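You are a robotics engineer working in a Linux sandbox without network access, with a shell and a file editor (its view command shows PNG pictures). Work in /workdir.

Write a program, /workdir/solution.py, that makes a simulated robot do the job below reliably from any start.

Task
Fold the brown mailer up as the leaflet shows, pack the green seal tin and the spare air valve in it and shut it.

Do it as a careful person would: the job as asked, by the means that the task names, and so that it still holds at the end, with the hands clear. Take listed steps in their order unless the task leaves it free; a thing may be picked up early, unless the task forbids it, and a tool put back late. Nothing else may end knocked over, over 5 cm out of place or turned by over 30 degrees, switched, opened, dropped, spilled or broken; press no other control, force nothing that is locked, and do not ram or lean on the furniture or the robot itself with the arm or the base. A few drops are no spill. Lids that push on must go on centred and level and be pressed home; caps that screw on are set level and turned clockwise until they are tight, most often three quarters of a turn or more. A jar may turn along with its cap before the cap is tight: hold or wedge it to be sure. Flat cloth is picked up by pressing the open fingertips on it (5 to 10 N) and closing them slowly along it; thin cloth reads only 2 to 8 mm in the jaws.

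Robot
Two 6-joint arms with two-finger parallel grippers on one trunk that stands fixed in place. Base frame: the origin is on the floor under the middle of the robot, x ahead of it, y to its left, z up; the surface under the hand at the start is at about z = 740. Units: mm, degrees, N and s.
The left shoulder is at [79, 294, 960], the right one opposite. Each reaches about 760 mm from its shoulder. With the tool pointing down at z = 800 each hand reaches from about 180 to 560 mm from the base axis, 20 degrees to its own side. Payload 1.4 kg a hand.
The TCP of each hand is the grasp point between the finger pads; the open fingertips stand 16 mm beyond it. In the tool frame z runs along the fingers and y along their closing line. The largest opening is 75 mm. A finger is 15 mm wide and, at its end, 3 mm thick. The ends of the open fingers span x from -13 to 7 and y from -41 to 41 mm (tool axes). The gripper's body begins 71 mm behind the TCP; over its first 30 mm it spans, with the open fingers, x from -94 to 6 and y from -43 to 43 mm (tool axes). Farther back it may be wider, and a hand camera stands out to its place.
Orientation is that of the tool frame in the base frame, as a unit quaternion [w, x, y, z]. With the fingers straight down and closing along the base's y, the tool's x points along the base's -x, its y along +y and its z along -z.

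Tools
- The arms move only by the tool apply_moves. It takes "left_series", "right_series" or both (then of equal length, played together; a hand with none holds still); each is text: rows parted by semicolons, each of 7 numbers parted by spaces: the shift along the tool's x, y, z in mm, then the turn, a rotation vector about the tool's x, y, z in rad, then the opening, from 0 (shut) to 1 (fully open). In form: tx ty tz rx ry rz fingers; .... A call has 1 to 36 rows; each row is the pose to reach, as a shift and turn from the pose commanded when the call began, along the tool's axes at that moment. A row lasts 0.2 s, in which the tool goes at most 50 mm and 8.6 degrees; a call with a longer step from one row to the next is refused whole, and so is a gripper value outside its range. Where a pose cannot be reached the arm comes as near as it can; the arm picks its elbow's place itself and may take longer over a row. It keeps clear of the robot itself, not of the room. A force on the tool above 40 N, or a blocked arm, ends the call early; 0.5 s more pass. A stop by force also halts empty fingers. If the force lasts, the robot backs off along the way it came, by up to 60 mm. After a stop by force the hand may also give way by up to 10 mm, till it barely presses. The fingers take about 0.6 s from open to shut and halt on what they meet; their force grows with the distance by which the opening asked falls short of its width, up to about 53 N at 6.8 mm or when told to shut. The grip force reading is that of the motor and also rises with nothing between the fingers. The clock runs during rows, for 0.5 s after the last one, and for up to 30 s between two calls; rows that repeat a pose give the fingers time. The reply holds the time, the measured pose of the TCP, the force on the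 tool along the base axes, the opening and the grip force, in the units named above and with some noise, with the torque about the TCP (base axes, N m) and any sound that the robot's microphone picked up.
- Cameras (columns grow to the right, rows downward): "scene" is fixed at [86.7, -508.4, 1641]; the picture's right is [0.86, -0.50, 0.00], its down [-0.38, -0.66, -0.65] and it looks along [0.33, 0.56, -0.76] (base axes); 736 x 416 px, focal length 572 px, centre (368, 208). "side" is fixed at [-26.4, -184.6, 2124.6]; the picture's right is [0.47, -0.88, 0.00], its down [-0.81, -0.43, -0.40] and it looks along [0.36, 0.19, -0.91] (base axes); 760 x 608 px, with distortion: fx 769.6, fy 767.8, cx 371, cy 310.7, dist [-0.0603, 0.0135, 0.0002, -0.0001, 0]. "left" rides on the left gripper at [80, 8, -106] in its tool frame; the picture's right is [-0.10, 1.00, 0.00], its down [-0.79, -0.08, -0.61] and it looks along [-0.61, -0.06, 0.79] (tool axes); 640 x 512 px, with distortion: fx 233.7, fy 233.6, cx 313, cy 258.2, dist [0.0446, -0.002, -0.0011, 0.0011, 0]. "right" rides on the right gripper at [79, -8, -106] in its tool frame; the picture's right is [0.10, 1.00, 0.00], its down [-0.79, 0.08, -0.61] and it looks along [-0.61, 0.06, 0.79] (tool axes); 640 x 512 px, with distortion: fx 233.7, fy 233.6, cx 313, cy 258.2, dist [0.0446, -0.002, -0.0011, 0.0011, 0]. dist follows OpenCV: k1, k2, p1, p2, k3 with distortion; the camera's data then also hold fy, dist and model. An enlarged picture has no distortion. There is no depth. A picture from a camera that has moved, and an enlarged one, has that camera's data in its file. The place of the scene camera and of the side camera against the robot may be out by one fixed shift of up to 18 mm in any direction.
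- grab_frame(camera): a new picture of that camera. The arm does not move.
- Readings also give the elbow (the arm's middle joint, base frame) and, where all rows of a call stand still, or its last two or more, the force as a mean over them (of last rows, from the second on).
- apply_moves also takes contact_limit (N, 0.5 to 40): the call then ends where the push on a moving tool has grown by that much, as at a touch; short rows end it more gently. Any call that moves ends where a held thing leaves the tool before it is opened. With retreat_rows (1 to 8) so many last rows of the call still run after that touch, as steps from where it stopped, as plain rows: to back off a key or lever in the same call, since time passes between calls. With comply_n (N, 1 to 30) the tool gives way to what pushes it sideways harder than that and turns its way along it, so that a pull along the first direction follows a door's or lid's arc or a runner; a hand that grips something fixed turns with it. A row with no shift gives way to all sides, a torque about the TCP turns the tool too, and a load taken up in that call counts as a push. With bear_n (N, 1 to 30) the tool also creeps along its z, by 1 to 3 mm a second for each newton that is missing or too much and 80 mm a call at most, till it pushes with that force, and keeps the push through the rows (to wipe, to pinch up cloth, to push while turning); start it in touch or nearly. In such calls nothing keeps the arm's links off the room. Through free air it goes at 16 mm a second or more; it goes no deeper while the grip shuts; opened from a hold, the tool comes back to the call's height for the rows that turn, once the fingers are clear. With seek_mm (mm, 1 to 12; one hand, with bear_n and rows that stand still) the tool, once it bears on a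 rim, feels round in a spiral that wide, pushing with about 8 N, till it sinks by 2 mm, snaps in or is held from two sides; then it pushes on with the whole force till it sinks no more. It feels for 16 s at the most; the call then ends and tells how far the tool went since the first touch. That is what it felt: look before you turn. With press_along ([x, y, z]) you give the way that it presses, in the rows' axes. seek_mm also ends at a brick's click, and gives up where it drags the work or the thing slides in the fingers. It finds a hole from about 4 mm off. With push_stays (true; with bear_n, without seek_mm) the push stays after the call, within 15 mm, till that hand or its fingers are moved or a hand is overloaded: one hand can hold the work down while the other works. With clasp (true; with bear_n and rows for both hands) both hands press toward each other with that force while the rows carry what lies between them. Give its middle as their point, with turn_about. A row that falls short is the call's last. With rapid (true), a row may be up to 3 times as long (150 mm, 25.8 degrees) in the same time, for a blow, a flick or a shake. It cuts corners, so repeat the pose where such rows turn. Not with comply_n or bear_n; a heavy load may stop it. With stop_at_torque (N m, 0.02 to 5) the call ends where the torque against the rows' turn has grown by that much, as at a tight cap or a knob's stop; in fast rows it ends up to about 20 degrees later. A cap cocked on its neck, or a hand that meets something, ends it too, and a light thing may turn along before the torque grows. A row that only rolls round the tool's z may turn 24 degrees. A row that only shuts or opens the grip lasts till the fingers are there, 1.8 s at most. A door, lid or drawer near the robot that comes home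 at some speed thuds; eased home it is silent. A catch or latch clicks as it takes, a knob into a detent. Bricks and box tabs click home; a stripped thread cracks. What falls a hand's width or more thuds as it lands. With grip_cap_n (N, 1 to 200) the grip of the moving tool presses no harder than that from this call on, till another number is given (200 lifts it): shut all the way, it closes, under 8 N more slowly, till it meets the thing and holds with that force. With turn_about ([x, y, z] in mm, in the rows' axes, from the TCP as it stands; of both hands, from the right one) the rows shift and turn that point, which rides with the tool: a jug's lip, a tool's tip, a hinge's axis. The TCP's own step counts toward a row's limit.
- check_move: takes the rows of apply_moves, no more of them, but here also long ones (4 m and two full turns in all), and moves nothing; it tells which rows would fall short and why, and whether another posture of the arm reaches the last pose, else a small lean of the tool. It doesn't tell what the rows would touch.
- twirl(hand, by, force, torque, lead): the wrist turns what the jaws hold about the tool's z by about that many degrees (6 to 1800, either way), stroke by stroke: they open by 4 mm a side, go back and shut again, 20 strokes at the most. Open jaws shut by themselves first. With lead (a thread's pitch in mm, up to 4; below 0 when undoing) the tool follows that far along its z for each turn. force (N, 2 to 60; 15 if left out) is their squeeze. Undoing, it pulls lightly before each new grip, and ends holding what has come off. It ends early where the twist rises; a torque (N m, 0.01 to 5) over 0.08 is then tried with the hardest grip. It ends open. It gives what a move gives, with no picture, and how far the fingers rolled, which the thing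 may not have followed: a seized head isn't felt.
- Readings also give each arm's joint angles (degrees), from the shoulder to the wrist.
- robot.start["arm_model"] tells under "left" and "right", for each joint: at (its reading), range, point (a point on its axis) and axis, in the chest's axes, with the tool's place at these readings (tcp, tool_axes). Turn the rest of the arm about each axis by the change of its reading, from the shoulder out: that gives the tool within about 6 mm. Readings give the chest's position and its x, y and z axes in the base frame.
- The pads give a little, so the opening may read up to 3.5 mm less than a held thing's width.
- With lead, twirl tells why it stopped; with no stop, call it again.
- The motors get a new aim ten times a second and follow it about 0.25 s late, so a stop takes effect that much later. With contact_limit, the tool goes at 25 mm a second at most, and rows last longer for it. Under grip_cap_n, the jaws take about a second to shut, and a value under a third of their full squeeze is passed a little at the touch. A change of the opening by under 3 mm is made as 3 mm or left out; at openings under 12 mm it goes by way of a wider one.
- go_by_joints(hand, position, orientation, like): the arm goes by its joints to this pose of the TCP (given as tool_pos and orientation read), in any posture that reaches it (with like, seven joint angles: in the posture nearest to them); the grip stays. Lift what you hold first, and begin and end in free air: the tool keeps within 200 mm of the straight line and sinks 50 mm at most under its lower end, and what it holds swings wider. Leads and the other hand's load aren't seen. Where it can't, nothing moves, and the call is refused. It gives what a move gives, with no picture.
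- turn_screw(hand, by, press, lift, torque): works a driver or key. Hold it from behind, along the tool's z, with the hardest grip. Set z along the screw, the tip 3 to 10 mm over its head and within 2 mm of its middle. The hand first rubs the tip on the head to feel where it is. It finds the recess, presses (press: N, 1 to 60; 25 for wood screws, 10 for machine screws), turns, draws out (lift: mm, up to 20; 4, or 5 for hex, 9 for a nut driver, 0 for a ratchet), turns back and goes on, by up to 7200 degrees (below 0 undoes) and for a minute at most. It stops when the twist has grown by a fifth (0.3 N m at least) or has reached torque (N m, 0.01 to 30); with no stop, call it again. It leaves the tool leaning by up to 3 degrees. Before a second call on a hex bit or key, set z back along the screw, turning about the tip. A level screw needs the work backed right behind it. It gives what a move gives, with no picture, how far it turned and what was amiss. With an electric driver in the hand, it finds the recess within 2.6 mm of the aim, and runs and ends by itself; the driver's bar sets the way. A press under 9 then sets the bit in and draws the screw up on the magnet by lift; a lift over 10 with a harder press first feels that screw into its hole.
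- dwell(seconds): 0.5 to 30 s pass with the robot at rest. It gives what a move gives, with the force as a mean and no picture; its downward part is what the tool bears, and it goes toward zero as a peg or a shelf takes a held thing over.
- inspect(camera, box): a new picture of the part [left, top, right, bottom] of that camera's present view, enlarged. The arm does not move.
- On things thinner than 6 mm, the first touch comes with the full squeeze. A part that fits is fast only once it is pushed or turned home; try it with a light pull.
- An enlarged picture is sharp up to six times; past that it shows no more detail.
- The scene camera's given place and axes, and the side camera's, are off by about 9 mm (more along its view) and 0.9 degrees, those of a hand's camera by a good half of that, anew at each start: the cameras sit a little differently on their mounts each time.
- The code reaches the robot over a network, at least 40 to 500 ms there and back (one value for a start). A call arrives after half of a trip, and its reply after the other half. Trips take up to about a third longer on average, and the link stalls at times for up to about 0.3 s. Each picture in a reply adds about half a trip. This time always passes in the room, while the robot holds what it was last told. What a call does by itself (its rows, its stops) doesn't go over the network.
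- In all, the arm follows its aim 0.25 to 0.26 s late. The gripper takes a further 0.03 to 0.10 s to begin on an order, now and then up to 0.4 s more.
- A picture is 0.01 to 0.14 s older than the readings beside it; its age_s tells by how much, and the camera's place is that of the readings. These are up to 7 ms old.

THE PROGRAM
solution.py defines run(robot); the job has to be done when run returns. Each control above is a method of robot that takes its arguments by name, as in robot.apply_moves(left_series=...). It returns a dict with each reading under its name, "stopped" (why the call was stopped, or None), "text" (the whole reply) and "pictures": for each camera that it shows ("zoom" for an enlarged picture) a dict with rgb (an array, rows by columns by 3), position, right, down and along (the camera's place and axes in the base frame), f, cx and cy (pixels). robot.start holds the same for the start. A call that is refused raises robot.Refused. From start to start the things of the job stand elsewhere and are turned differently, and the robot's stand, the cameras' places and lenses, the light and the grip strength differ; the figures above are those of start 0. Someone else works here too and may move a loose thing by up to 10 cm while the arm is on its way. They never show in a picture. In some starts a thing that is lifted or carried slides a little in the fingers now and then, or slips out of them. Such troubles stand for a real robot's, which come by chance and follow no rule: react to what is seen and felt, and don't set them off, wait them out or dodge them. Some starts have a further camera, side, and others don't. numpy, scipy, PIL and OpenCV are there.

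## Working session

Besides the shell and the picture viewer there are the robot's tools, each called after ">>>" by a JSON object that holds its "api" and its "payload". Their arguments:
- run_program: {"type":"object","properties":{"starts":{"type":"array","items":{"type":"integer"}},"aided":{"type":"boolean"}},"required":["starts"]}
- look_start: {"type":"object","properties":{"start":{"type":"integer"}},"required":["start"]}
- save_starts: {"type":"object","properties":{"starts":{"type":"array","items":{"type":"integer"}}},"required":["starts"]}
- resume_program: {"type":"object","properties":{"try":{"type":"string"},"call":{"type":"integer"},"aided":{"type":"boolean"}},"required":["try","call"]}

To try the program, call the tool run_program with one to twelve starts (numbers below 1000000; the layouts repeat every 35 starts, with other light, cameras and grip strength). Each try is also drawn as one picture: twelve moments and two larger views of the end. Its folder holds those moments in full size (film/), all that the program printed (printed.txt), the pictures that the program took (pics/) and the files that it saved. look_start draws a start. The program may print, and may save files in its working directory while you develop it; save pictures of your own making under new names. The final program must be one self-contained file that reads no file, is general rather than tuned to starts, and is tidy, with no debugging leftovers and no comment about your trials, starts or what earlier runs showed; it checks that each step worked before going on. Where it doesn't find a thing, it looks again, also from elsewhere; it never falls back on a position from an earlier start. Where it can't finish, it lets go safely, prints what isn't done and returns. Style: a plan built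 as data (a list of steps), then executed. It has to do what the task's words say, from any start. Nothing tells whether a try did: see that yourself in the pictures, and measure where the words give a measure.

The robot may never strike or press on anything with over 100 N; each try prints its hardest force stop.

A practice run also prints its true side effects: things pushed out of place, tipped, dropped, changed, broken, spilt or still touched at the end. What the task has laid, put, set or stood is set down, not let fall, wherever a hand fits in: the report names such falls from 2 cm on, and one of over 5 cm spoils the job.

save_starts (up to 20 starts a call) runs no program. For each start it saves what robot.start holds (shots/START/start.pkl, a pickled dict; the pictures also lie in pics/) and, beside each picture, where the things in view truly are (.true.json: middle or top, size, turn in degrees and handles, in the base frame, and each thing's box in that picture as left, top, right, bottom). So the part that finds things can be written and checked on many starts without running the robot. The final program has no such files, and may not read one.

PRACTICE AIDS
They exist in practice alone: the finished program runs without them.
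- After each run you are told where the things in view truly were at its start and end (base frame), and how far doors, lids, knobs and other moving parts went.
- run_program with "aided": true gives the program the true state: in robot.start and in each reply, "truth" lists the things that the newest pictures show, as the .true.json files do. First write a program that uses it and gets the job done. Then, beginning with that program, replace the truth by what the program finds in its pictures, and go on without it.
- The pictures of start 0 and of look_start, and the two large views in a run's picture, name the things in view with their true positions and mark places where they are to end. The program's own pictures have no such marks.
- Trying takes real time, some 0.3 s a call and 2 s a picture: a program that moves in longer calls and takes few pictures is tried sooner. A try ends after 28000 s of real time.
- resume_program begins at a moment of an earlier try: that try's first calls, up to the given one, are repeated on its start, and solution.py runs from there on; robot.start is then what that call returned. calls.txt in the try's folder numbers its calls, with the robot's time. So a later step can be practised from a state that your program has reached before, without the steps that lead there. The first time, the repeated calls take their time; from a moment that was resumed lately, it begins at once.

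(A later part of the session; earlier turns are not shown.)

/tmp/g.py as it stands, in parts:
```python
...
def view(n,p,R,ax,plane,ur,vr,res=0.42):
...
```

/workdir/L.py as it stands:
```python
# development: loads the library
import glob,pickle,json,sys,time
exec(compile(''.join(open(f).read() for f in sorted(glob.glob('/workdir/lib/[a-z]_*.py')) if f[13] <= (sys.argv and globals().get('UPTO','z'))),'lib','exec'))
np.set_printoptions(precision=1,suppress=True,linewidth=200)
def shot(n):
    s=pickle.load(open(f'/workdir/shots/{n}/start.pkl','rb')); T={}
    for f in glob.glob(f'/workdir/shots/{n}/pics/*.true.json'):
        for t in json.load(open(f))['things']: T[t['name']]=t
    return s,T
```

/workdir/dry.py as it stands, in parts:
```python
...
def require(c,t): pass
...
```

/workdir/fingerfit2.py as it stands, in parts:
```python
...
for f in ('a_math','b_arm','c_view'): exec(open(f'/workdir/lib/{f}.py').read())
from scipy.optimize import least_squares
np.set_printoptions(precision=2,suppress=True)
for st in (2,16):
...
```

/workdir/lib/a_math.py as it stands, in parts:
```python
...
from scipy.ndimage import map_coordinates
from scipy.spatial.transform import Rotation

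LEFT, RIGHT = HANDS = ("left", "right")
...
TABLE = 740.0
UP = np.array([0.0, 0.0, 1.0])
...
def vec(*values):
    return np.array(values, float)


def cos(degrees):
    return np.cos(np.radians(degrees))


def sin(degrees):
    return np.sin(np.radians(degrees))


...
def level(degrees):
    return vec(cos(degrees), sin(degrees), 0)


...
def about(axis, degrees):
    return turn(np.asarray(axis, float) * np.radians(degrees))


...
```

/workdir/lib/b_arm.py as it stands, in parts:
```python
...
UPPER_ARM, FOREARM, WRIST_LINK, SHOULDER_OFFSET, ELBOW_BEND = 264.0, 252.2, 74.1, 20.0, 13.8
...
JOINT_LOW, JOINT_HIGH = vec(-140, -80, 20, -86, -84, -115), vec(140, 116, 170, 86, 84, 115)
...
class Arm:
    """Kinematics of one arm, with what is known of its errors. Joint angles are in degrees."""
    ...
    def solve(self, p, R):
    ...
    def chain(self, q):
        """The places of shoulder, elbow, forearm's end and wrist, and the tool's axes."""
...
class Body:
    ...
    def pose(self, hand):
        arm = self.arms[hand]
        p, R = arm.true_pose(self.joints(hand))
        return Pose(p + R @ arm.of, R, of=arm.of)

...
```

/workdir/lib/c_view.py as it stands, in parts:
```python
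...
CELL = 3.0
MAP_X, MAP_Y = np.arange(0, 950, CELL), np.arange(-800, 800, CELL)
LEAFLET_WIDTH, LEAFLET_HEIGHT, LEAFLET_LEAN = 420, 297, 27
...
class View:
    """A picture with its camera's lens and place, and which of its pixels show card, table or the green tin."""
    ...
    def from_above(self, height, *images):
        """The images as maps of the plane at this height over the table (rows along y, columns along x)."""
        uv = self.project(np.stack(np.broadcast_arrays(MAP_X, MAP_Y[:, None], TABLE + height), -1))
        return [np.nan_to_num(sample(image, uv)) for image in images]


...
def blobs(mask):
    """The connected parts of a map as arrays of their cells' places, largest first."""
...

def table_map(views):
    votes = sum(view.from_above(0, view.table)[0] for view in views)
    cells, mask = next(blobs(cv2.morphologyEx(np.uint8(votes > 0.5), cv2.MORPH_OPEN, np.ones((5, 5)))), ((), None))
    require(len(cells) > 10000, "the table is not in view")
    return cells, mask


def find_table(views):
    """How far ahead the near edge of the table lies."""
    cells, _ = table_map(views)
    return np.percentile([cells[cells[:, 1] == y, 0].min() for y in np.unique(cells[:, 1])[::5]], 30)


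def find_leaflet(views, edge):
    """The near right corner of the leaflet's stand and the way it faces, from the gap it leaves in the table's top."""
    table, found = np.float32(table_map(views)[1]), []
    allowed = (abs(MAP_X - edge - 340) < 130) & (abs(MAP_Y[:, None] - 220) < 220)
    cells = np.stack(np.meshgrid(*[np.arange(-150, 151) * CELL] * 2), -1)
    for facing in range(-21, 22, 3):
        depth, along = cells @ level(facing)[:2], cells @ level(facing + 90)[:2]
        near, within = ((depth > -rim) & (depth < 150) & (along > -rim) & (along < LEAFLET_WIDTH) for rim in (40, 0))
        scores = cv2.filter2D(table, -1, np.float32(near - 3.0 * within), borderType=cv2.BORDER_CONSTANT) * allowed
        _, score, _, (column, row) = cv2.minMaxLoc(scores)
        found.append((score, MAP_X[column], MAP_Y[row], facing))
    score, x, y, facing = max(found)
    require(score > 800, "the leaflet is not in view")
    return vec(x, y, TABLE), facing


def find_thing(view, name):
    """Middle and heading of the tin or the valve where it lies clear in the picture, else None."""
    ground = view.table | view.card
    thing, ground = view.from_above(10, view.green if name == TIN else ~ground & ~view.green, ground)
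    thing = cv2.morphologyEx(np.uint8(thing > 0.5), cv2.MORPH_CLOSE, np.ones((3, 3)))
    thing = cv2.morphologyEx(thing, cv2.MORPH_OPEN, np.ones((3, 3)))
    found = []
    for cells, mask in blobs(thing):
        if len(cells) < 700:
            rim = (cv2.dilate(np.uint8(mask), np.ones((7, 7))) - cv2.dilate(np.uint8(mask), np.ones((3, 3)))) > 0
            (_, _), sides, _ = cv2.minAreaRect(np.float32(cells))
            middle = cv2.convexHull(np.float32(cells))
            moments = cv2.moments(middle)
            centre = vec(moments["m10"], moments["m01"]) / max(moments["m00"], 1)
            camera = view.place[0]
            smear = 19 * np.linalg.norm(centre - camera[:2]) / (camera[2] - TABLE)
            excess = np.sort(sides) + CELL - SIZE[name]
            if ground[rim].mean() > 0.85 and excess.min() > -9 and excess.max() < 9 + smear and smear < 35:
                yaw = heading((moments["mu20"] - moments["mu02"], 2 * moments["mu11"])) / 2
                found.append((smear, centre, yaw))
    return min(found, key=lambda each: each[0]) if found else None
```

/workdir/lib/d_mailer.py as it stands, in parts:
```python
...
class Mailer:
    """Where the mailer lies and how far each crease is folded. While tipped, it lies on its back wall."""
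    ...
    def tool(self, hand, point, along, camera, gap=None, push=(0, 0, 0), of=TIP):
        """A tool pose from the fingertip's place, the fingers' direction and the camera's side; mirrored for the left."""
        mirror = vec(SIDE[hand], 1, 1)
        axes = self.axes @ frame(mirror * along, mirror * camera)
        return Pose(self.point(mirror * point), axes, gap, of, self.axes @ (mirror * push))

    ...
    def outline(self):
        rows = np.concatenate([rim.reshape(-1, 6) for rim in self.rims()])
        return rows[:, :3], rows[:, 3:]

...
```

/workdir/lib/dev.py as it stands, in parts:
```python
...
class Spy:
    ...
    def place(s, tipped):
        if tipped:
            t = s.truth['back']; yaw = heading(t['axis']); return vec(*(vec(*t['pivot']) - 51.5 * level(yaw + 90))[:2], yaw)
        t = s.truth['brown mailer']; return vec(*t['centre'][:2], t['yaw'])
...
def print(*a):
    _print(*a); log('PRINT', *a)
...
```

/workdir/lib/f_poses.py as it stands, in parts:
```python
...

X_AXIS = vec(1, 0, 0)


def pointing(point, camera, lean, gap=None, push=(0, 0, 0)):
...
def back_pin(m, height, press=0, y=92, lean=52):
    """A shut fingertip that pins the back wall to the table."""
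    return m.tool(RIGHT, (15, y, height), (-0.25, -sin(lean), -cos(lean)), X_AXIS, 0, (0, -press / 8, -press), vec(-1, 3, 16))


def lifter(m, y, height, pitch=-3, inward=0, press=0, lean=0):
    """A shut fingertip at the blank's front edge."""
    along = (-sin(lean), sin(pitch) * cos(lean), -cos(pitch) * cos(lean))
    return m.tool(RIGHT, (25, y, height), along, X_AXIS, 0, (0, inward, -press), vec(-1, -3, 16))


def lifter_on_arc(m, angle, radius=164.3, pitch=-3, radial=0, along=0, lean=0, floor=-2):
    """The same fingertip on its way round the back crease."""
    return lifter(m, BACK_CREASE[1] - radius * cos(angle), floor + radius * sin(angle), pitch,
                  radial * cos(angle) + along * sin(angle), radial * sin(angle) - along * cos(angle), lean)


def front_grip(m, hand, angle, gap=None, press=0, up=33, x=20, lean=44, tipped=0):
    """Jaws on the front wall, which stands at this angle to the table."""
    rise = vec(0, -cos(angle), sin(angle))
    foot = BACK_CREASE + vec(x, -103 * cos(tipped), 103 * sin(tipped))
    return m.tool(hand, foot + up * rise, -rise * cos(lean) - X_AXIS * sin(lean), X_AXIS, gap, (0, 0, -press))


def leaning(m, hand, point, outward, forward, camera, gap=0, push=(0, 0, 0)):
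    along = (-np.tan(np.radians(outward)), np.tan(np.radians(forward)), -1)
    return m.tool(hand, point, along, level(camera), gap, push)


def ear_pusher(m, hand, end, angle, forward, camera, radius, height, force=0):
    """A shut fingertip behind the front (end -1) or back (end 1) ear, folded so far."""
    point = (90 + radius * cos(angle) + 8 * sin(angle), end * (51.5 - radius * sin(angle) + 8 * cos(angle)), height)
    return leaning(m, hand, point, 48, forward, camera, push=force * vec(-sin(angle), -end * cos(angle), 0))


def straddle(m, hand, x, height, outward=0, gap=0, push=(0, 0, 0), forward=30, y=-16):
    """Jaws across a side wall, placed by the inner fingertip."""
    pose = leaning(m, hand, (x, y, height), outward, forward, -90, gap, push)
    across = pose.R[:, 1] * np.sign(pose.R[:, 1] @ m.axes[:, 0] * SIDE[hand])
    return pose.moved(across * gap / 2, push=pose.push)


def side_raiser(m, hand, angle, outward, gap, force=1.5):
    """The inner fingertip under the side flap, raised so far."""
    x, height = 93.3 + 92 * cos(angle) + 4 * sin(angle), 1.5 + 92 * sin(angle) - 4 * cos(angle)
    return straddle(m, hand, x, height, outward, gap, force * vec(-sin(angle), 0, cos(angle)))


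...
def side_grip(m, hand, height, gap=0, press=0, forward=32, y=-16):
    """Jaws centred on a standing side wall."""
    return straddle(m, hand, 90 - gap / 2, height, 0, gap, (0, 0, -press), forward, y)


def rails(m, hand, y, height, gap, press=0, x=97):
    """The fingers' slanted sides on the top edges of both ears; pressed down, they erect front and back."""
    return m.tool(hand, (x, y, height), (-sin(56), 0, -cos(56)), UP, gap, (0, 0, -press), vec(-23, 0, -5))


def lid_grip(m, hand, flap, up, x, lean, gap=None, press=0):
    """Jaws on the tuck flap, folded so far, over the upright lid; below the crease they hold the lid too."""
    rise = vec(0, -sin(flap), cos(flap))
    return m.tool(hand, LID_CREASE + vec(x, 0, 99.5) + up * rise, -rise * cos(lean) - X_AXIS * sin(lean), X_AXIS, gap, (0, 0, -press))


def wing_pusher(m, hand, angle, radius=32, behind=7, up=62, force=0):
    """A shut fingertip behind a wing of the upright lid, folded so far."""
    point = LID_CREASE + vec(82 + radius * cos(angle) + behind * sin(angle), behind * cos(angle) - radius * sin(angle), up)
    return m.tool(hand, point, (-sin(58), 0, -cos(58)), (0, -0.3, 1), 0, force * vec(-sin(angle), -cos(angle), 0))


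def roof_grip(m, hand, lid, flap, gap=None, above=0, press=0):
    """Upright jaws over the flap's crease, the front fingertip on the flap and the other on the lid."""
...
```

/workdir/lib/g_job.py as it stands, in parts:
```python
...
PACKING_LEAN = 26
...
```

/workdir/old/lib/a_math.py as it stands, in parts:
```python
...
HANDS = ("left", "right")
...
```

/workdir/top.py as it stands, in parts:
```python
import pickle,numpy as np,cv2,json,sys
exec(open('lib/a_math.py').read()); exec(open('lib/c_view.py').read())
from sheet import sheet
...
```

View /workdir/v/s.png

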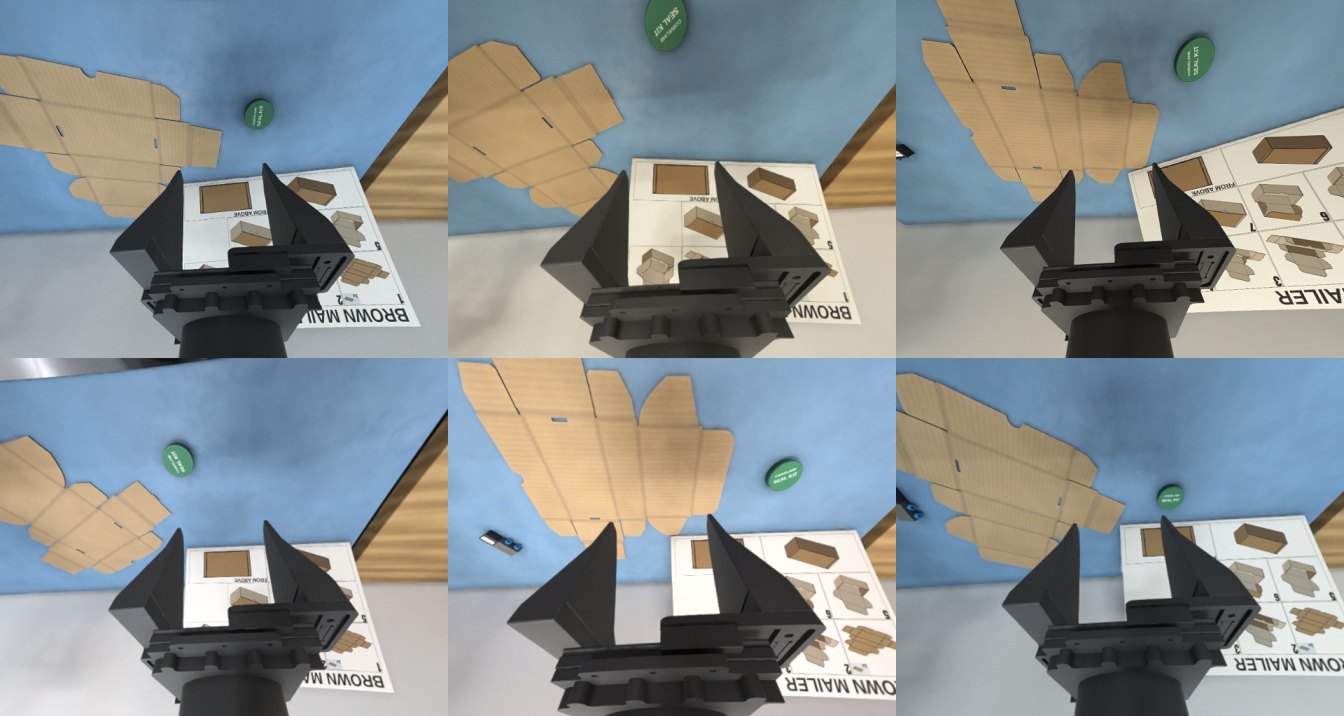

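```bash
cd /workdir; python3 - <<'E'
s=open('lib/c_view.py').read()
old=s[s.index("def table_map(views):"):s.index("def find_thing(")]
new='''def find_table(views):
    """How far ahead the near edge of the table lies."""
    votes = sum(view.from_above(0, view.table)[0] for view in views)
    cells, _ = next(blobs(cv2.morphologyEx(np.uint8(votes > 0.5), cv2.MORPH_OPEN, np.ones((5, 5)))), ((), None))
    require(len(cells) > 10000, "the table is not in view")
    return np.percentile([cells[cells[:, 1] == y, 0].min() for y in np.unique(cells[:, 1])[::5]], 30)


def find_leaflet(view, edge):
    """The right end of the white leaflet's lower edge and the way it leans; None if it isn't in view."""
    white = ~view.table & (view.tint < 0.1) & (view.light > np.median(view.light[view.table]))
    table, white = view.from_above(0, view.table, white)
    allowed = (abs(MAP_X - edge - 320) < 160) & (abs(MAP_Y[:, None] - 200) < 250)
    cells, found = np.stack(np.meshgrid(*[np.arange(-150, 151) * CELL] * 2), -1), []
    for facing in range(-24, 25, 3):
        depth, along = cells @ level(facing)[:2], cells @ level(facing + 90)[:2]
        near, within = ((depth > -rim) & (depth < 60) & (along > -rim) & (along < LEAFLET_WIDTH - 60) for rim in (30, 0))
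        scores = (cv2.filter2D(white - table, -1, np.float32(within)) + cv2.filter2D(table - white, -1, np.float32(near & ~within)))
        _, score, _, (column, row) = cv2.minMaxLoc(scores * allowed / near.sum())
        found.append((score, MAP_X[column], MAP_Y[row], facing))
    score, x, y, facing = max(found)
    return (vec(x, y, TABLE), facing) if score > 0.3 else None


'''
s=s.replace(old,new)
open('lib/c_view.py','w').write(s)
E
cat > t3.py <<'E'
from L import *
def pic(f):
    d=json.load(open(f[:-4]+'.json')); d['rgb']=cv2.imread(f)[...,::-1]; return d
K={2:(578,344,-85),8:(563,325,-99),18:(638,310,-91)}
for n in (2,8,11,18,23,4):
    v=View(pic(f'runs/072_start{n}/pics/004_left.png')); r=find_leaflet(v,190)
    print(n,r,((vec(*K[n][:2],0)+about(UP,K[n][2])@vec(210,-96.5,0))[:2],K[n][2]+90) if n in K else '')
E
python3 t3.py; cat runs/072_start2/pics/004_left.json | head -c 600
```

```text
2 (array([501., 184., 740.]), 0) (array([500.2, 126.4]), 5)
8 (array([429., 127., 740.]), -9) (array([434.8, 132.7]), -9)
11 (array([489., 229., 740.]), 15) 
18 (array([540., 190., 740.]), -3) (array([537.8, 101.7]), -1)
23 (array([504., 355., 740.]), -6) 
4 (array([474., 217., 740.]), 0) 
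{"position": [228.1, 226.7, 1054.8], "right": [0.0934, 0.9956, 0.0039], "down": [0.735, -0.0716, 0.6742], "along": [0.6716, -0.0602, -0.7385], "f": 233.7, "cx": 313.0, "cy": 258.2, "fy": 233.6, "dist": [0.0446, -0.002, -0.0011, 0.0011, 0], "model": "radial", "age_s": 0.029}
```

```bash
cd /workdir; git init -q 2>/dev/null; printf 'runs\nshots\npics\nv\nstart0\nold\n__pycache__\n' > .gitignore; git add -A >/dev/null 2>&1; git -c user.name=a -c user.email=a@b commit -qm wip >/dev/null; mv lib/h_plan.py lib/i_plan.py; mv lib/g_job.py lib/h_job.py
cat > lib/g_room.py <<'E'
# ---------------------------------------------------------------- where to work

STAND_FRONT, STAND_TOP = 150, 930
HAND_BALLS = vec((80, 0, -122, 20), (-75, 40, -65, 25), (-75, -40, -65, 25), (-15, 40, -65, 22), (-15, -40, -65, 22), (0, 0, 5, 12))
WALLS_UP = {"front": 90, "back": 60}
BOXED = {"front": 90, "back": 90, **{f"{hand} {part}": 90 for hand in HANDS for part in ("front ear", "back ear", "outer", "top", "inner")}}


def blank_poses(m):
    return {LEFT: [lifter(m, -119, 0), lifter(m, -180, 150, 10), lifter_on_arc(m, 45, 105, 55, lean=15), lifter_on_arc(m, 133, 66, 8, lean=15)],
            RIGHT: [back_pin(m, 3), back_pin(m, 130, y=150, lean=25), front_grip(m, RIGHT, 82, up=100, x=42, lean=24, tipped=82),
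                    front_grip(m, RIGHT, 138, x=42, lean=24)]}


def ear_poses(m, hand):
    return [leaning(m, hand, (170, 92, 22), 48, 10, -90), leaning(m, hand, (150, 48, 30), 48, 38, 5),
            ear_pusher(m, hand, -1, 0, 12, 0, 37, 36), ear_pusher(m, hand, -1, 140, 0, 0, 37, 36), ear_pusher(m, hand, 1, 145, 21, 9, 31, 28)]


def side_poses(m, hand):
    return [straddle(m, hand, 250, 70, 52), straddle(m, hand, 240, 14, 52), side_raiser(m, hand, 88, 48, 40), side_grip(m, hand, 100, 30, y=-56)]


def wing_poses(m, hand):
    return [wing_pusher(m, hand, 0, 90, 20), wing_pusher(m, hand, 0), wing_pusher(m, hand, 160), lid_grip(m, hand, 0, -8, 55, 35),
            lid_grip(m, hand, 0, 50, 100, 45), packer(m, hand, 30, -30, 92), packer(m, hand, 30, -11, 11)]


# Name -> (the place wished for, the least distance from the table's edge, the mailer's shape, the hands' farthest poses).
STATIONS = {
    "blank": ((410, -45, 183), 110, {}, blank_poses),
    "left ears": ((415, -140, -90), 80, WALLS_UP,
                  lambda m: {LEFT: ear_poses(m, LEFT), RIGHT: [front_grip(m, RIGHT, 90, x=42, lean=24)]}),
    "right side": ((415, -5, -90), 80, WALLS_UP,
                   lambda m: {RIGHT: ear_poses(m, RIGHT) + side_poses(m, RIGHT),
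                              LEFT: [front_grip(m, LEFT, 90), rails(m, LEFT, 0, 100, 75, x=120), rails(m, LEFT, 4, 53, 28)]}),
    "left side": ((420, -90, -87), 80, WALLS_UP, lambda m: {LEFT: side_poses(m, LEFT), RIGHT: [side_grip(m, RIGHT, 36)]}),
    "wings": ((415, -10, -89), 80, BOXED, lambda m: {hand: wing_poses(m, hand) for hand in HANDS}),
    "flap": ((425, -10, -90), 80, BOXED,
             lambda m: {RIGHT: [lid_grip(m, RIGHT, 80, 24, 30, 30), roof_grip(m, RIGHT, 0, 46, 44, above=25)]}),
}


class Room:
    """What the arms have to mind: the table's edge, the leaflet, the robot's stand and their own limits."""

    def __init__(self, arms, edge, corner, facing):
        self.arms, self.edge, self.corner = arms, edge, corner
        self.leaflet_axes = about(UP, facing) @ about((0, 1, 0), LEAFLET_LEAN)

    def leaflet_gap(self, points):
        depth, along, up = ((points - self.corner) @ self.leaflet_axes).T
        return np.linalg.norm([np.minimum(depth, 0), np.minimum(along, 0), np.maximum(up - LEAFLET_HEIGHT, 0)], axis=0) - np.maximum(
            np.minimum(depth, along), 0)

    def clearance(self, hand, pose):
        """Millimetres that the hand and wrist have to spare at this pose; a degree in a joint counts for 2.5."""
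        arm = self.arms[hand]
        q = arm.solve(pose.p, pose.R)
        (_, _, forearm, wrist), _ = arm.chain(q)
        housing = wrist - 60 * (level(q[0]) * cos(q[1:4].sum()) - UP * sin(q[1:4].sum()))
        balls = np.r_[pose.p + HAND_BALLS[:, :3] @ pose.R.T, [wrist, housing, forearm]]
        radii = np.r_[HAND_BALLS[:, 3], 30, 35, 42]
        stand = np.maximum(balls[:, 0] - STAND_FRONT, balls[:, 2] - STAND_TOP) + 10
        joints = 2.5 * min((q - JOINT_LOW).min(), (JOINT_HIGH - q).min())
        return min(joints, (np.minimum(self.leaflet_gap(balls), stand) - radii).min())

    def spare(self, name, place):
        """The clearances of the mailer and the hands when it stands here for the work of this station."""
        _, inset, angles, poses = STATIONS[name]
        m = Mailer(place, angles)
        hands = [self.clearance(hand, pose) for hand, each in poses(m).items() for pose in each]
        return vec(*hands, self.leaflet_gap(m.outline()[0]).min() + 10, 40 + 2 * (place[0] - self.edge - inset))

    def station(self, name):
        """The place nearest to the wished one that leaves enough to spare."""
        wish = vec(*STATIONS[name][0])

        def shortfalls(place):
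            return np.r_[np.maximum(40 - self.spare(name, place), 0), (place - wish) * (0.15, 0.08, 0.5)]

        starts = [wish + (x, y, yaw) for x in (0, -45) for y in (0, -110, 45) for yaw in (0, 6)]
        start = min(starts, key=lambda place: np.linalg.norm(shortfalls(place)))
        return least_squares(shortfalls, start, x_scale=(20, 20, 4), max_nfev=12).x


E
python3 - <<'E'
s=open('lib/a_math.py').read()
s=s.replace("from scipy.spatial.transform","from scipy.optimize import least_squares\nfrom scipy.spatial.transform")
open('lib/a_math.py','w').write(s)
s=open('lib/c_view.py').read()
s=s.replace("LEAFLET_WIDTH - 60","LEAFLET_WIDTH")
open('lib/c_view.py','w').write(s)
s=open('lib/f_poses.py').read()
s=s.replace('''def lid_grip(''','''def packer(m, hand, x, y, height):
    """Jaws that carry a thing over or into the box."""
    return m.tool(hand, (x, y, height), (0, sin(PACKING_LEAN), -cos(PACKING_LEAN)), (0, -1, 0))


def lid_grip(''').replace("X_AXIS = vec(1, 0, 0)\n","X_AXIS = vec(1, 0, 0)\nPACKING_LEAN = 26\n")
open('lib/f_poses.py','w').write(s)
E
cat > t4.py <<'E'
from L import *
arms={h:Arm(h) for h in HANDS}
for e,x,y,f in ((150,435,130,-9),(156,500,126,5),(189,474,172,-3),(166,489,229,15),(181,473,226,9),(192,538,102,-1),(246,602,177,14),(249,590,249,0),(297,620,130,0),(345,684,220,3)):
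    R=Room(arms,e,vec(x,y,TABLE),f); t0=time.time(); out=[]
    for n in STATIONS:
        p=R.station(n); out.append(f'{p.round().astype(int)}{R.spare(n,p).min():.0f}')
    print((e,x,y,f),*out,f'{time.time()-t0:.1f}')
E
python3 t4.py
```

```text
(150, 435, 130, -9) [387 -67 189]41 [ 392 -260  -89]39 [352 104 -74]22 [ 414 -126  -83]40 [366  35 -79]39 [377  24 -80]15 0.7
(156, 500, 126, 5) [410 -45 183]58 [ 406 -224  -89]39 [401 -11 -94]31 [420 -90 -87]49 [383  23 -81]39 [414  25 -94]32 0.6
(189, 474, 172, -3) [410 -45 183]56 [ 411 -205  -92]40 [389   4 -91]28 [420 -90 -87]40 [383  26 -81]40 [425  27 -99]39 0.6
(166, 489, 229, 15) [410 -45 183]67 [ 415 -140  -90]53 [413  34 -87]33 [420 -90 -87]41 [368  28 -80]39 [424  27 -98]38 0.6
(181, 473, 226, 9) [410 -45 183]67 [ 415 -140  -90]41 [393  35 -88]35 [417 -91 -86]40 [368  38 -79]39 [424  27 -98]38 0.5
(192, 538, 102, -1) [410 -45 183]47 [ 409 -231  -89]40 [416   9 -92]40 [420 -90 -87]58 [410 -10 -87]40 [424  27 -98]38 0.6
(246, 602, 177, 14) [410 -45 183]67 [ 415 -140  -90]52 [416   9 -92]40 [420 -90 -87]58 [415 -10 -89]52 [424  27 -98]38 0.4
(249, 590, 249, 0) [410 -45 183]67 [ 415 -140  -90]94 [416   9 -92]40 [420 -90 -87]58 [415 -10 -89]55 [424  27 -98]38 0.4
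(297, 620, 130, 0) [410 -45 183]46 [ 415 -140  -90]43 [416   9 -92]40 [420 -90 -87]58 [415 -10 -89]55 [424  27 -98]38 0.4
(345, 684, 220, 3) [455 -45 183]-15 [ 425 -140  -90]40 [425  22 -90]40 [425 -90 -87]40 [425 -10 -89]40 [425  27 -99]39 0.5bash: git: command not found
```

```bash
cd /workdir; sed -i 's/"blank": ((410, -45, 183), 110/"blank": ((410, -45, 183), 85/; s/"wings": ((415, -10, -89)/"wings": ((425, 15, -90)/; s/"flap": ((425, -10, -90)/"flap": ((425, 15, -93)/' lib/g_room.py; cat >> t4.py <<'E'
    print('      flap at wings',R.spare('flap',R.station('wings')).round(), 'blank',R.spare('blank',R.station('blank')).round())
E
python3 t4.py
```

```text
(150, 435, 130, -9) [387 -67 189]41 [ 392 -260  -89]39 [352 104 -74]22 [ 414 -126  -83]40 [367  36 -79]39 [ 435  -24 -110]38 0.7
      flap at wings [  9.  27.  39. 314.] blank [ 41.  79.  72.  46.  78. 112.  80.  63.  74. 343.]
(156, 500, 126, 5) [410 -45 183]58 [ 406 -224  -89]39 [401 -11 -94]31 [420 -90 -87]49 [384  25 -81]39 [ 434   12 -101]39 0.6
      flap at wings [ 17.  20.  80. 336.] blank [ 58.  67.  90.  71.  85. 124.  68.  79.  64. 378.]
(189, 474, 172, -3) [410 -45 183]56 [ 411 -205  -92]40 [389   4 -91]28 [420 -90 -87]40 [388  44 -80]39 [425  27 -99]39 0.6
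      flap at wings [ 23. -15.  63. 277.] blank [ 56.  67.  95.  71.  85. 124.  68.  79. 108. 312.]
(166, 489, 229, 15) [410 -45 183]67 [ 415 -140  -90]53 [413  34 -87]33 [420 -90 -87]41 [373  38 -79]39 [425  27 -99]39 0.5
      flap at wings [ 16.  19. 122. 294.] blank [102.  67. 103.  71.  85. 124.  68.  79. 166. 358.]
(181, 473, 226, 9) [410 -45 183]67 [ 415 -140  -90]41 [393  35 -88]35 [417 -91 -86]40 [370  42 -78]39 [425  27 -99]39 0.5
      flap at wings [ 15.  17. 110. 258.] blank [102.  67. 103.  71.  85. 124.  68.  79. 164. 328.]
(192, 538, 102, -1) [410 -45 183]47 [ 409 -231  -89]40 [416   9 -92]40 [420 -90 -87]58 [416  16 -86]40 [425  27 -99]39 0.6
      flap at wings [ 24. -15.  78. 327.] blank [ 91.  67. 103.  71.  85. 124.  68.  79.  47. 306.]
(246, 602, 177, 14) [410 -45 183]67 [ 415 -140  -90]52 [416   9 -92]40 [420 -90 -87]58 [423  12 -89]40 [425  27 -99]39 0.6
      flap at wings [ 26. -10. 141. 233.] blank [102.  67. 103.  71.  85. 124.  68.  79. 137. 198.]
(249, 590, 249, 0) [410 -45 183]67 [ 415 -140  -90]94 [416   9 -92]40 [420 -90 -87]58 [425  15 -90]54 [425  27 -99]39 0.4
      flap at wings [ 28. -15. 182. 232.] blank [102.  67. 103.  71.  85. 124.  68.  79. 200. 192.]
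(297, 620, 130, 0) [410 -45 183]67 [ 415 -140  -90]43 [416   9 -92]40 [420 -90 -87]58 [425  15 -90]54 [425  27 -99]39 0.4
      flap at wings [ 28. -15. 139. 136.] blank [102.  67. 103.  71.  85. 124.  68.  79. 110.  96.]
(345, 684, 220, 3) [430 -45 183]40 [ 425 -140  -90]40 [425  22 -90]40 [425 -90 -87]40 [425  15 -90]40 [425  27 -99]39 0.4
      flap at wings [ 28. -15. 223.  40.] blank [ 94.  62. 115.  45.  84. 120.  68.  90. 204.  40.]
```

```bash
cd /workdir; python3 - <<'E'
s=open('lib/g_room.py').read()
s=s.replace("""        return min(joints, (np.min""","""        stretch = 2 * (UPPER_ARM + FOREARM) * (1 - cos((q[2] - ELBOW_BEND) / 2))
        return min(joints, stretch, (np.min""")
s=s.replace('"flap": ((425, 15, -93)','"flap": ((435, -35, -108)').replace('"wings": ((425, 15, -90)','"wings": ((415, -5, -89)')
open('lib/g_room.py','w').write(s)
E
sed -i '$d' t4.py; python3 t4.py
```

```text
(150, 435, 130, -9) [385 -58 189]39 [ 392 -260  -89]39 [364  76 -80]18 [ 414 -126  -83]40 [366  35 -79]39 [ 437  -24 -111]40 0.7
(156, 500, 126, 5) [410 -45 183]47 [ 406 -224  -89]39 [401 -11 -94]31 [420 -90 -87]49 [383  25 -81]39 [ 437  -19 -110]40 0.7
(189, 474, 172, -3) [410 -45 183]47 [ 411 -205  -92]40 [389   4 -91]28 [420 -90 -87]40 [382  28 -81]40 [ 437  -17 -109]40 0.7
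(166, 489, 229, 15) [410 -45 183]47 [ 415 -140  -90]53 [413  34 -87]33 [420 -90 -87]41 [368  28 -80]39 [ 437  -17 -109]40 0.6
(181, 473, 226, 9) [410 -45 183]47 [ 415 -140  -90]41 [393  35 -88]35 [417 -91 -86]40 [369  40 -78]39 [ 437  -17 -109]40 0.6
(192, 538, 102, -1) [410 -45 183]47 [ 409 -231  -89]40 [416   9 -92]40 [420 -90 -87]58 [410  -5 -87]40 [ 437  -19 -110]40 0.7
(246, 602, 177, 14) [410 -45 183]47 [ 415 -140  -90]52 [416   9 -92]40 [420 -90 -87]58 [415  -5 -89]50 [ 437  -17 -109]40 0.5
(249, 590, 249, 0) [410 -45 183]47 [ 415 -140  -90]94 [416   9 -92]40 [420 -90 -87]58 [415  -5 -89]57 [ 437  -17 -109]40 0.5
(297, 620, 130, 0) [410 -45 183]47 [ 415 -140  -90]43 [416   9 -92]40 [420 -90 -87]58 [415  -5 -89]57 [ 437  -17 -109]40 0.5
(345, 684, 220, 3) [430 -35 183]40 [ 425 -140  -90]40 [425  22 -90]40 [425 -90 -87]40 [425  -5 -89]40 [ 437  -17 -109]40 0.5
```

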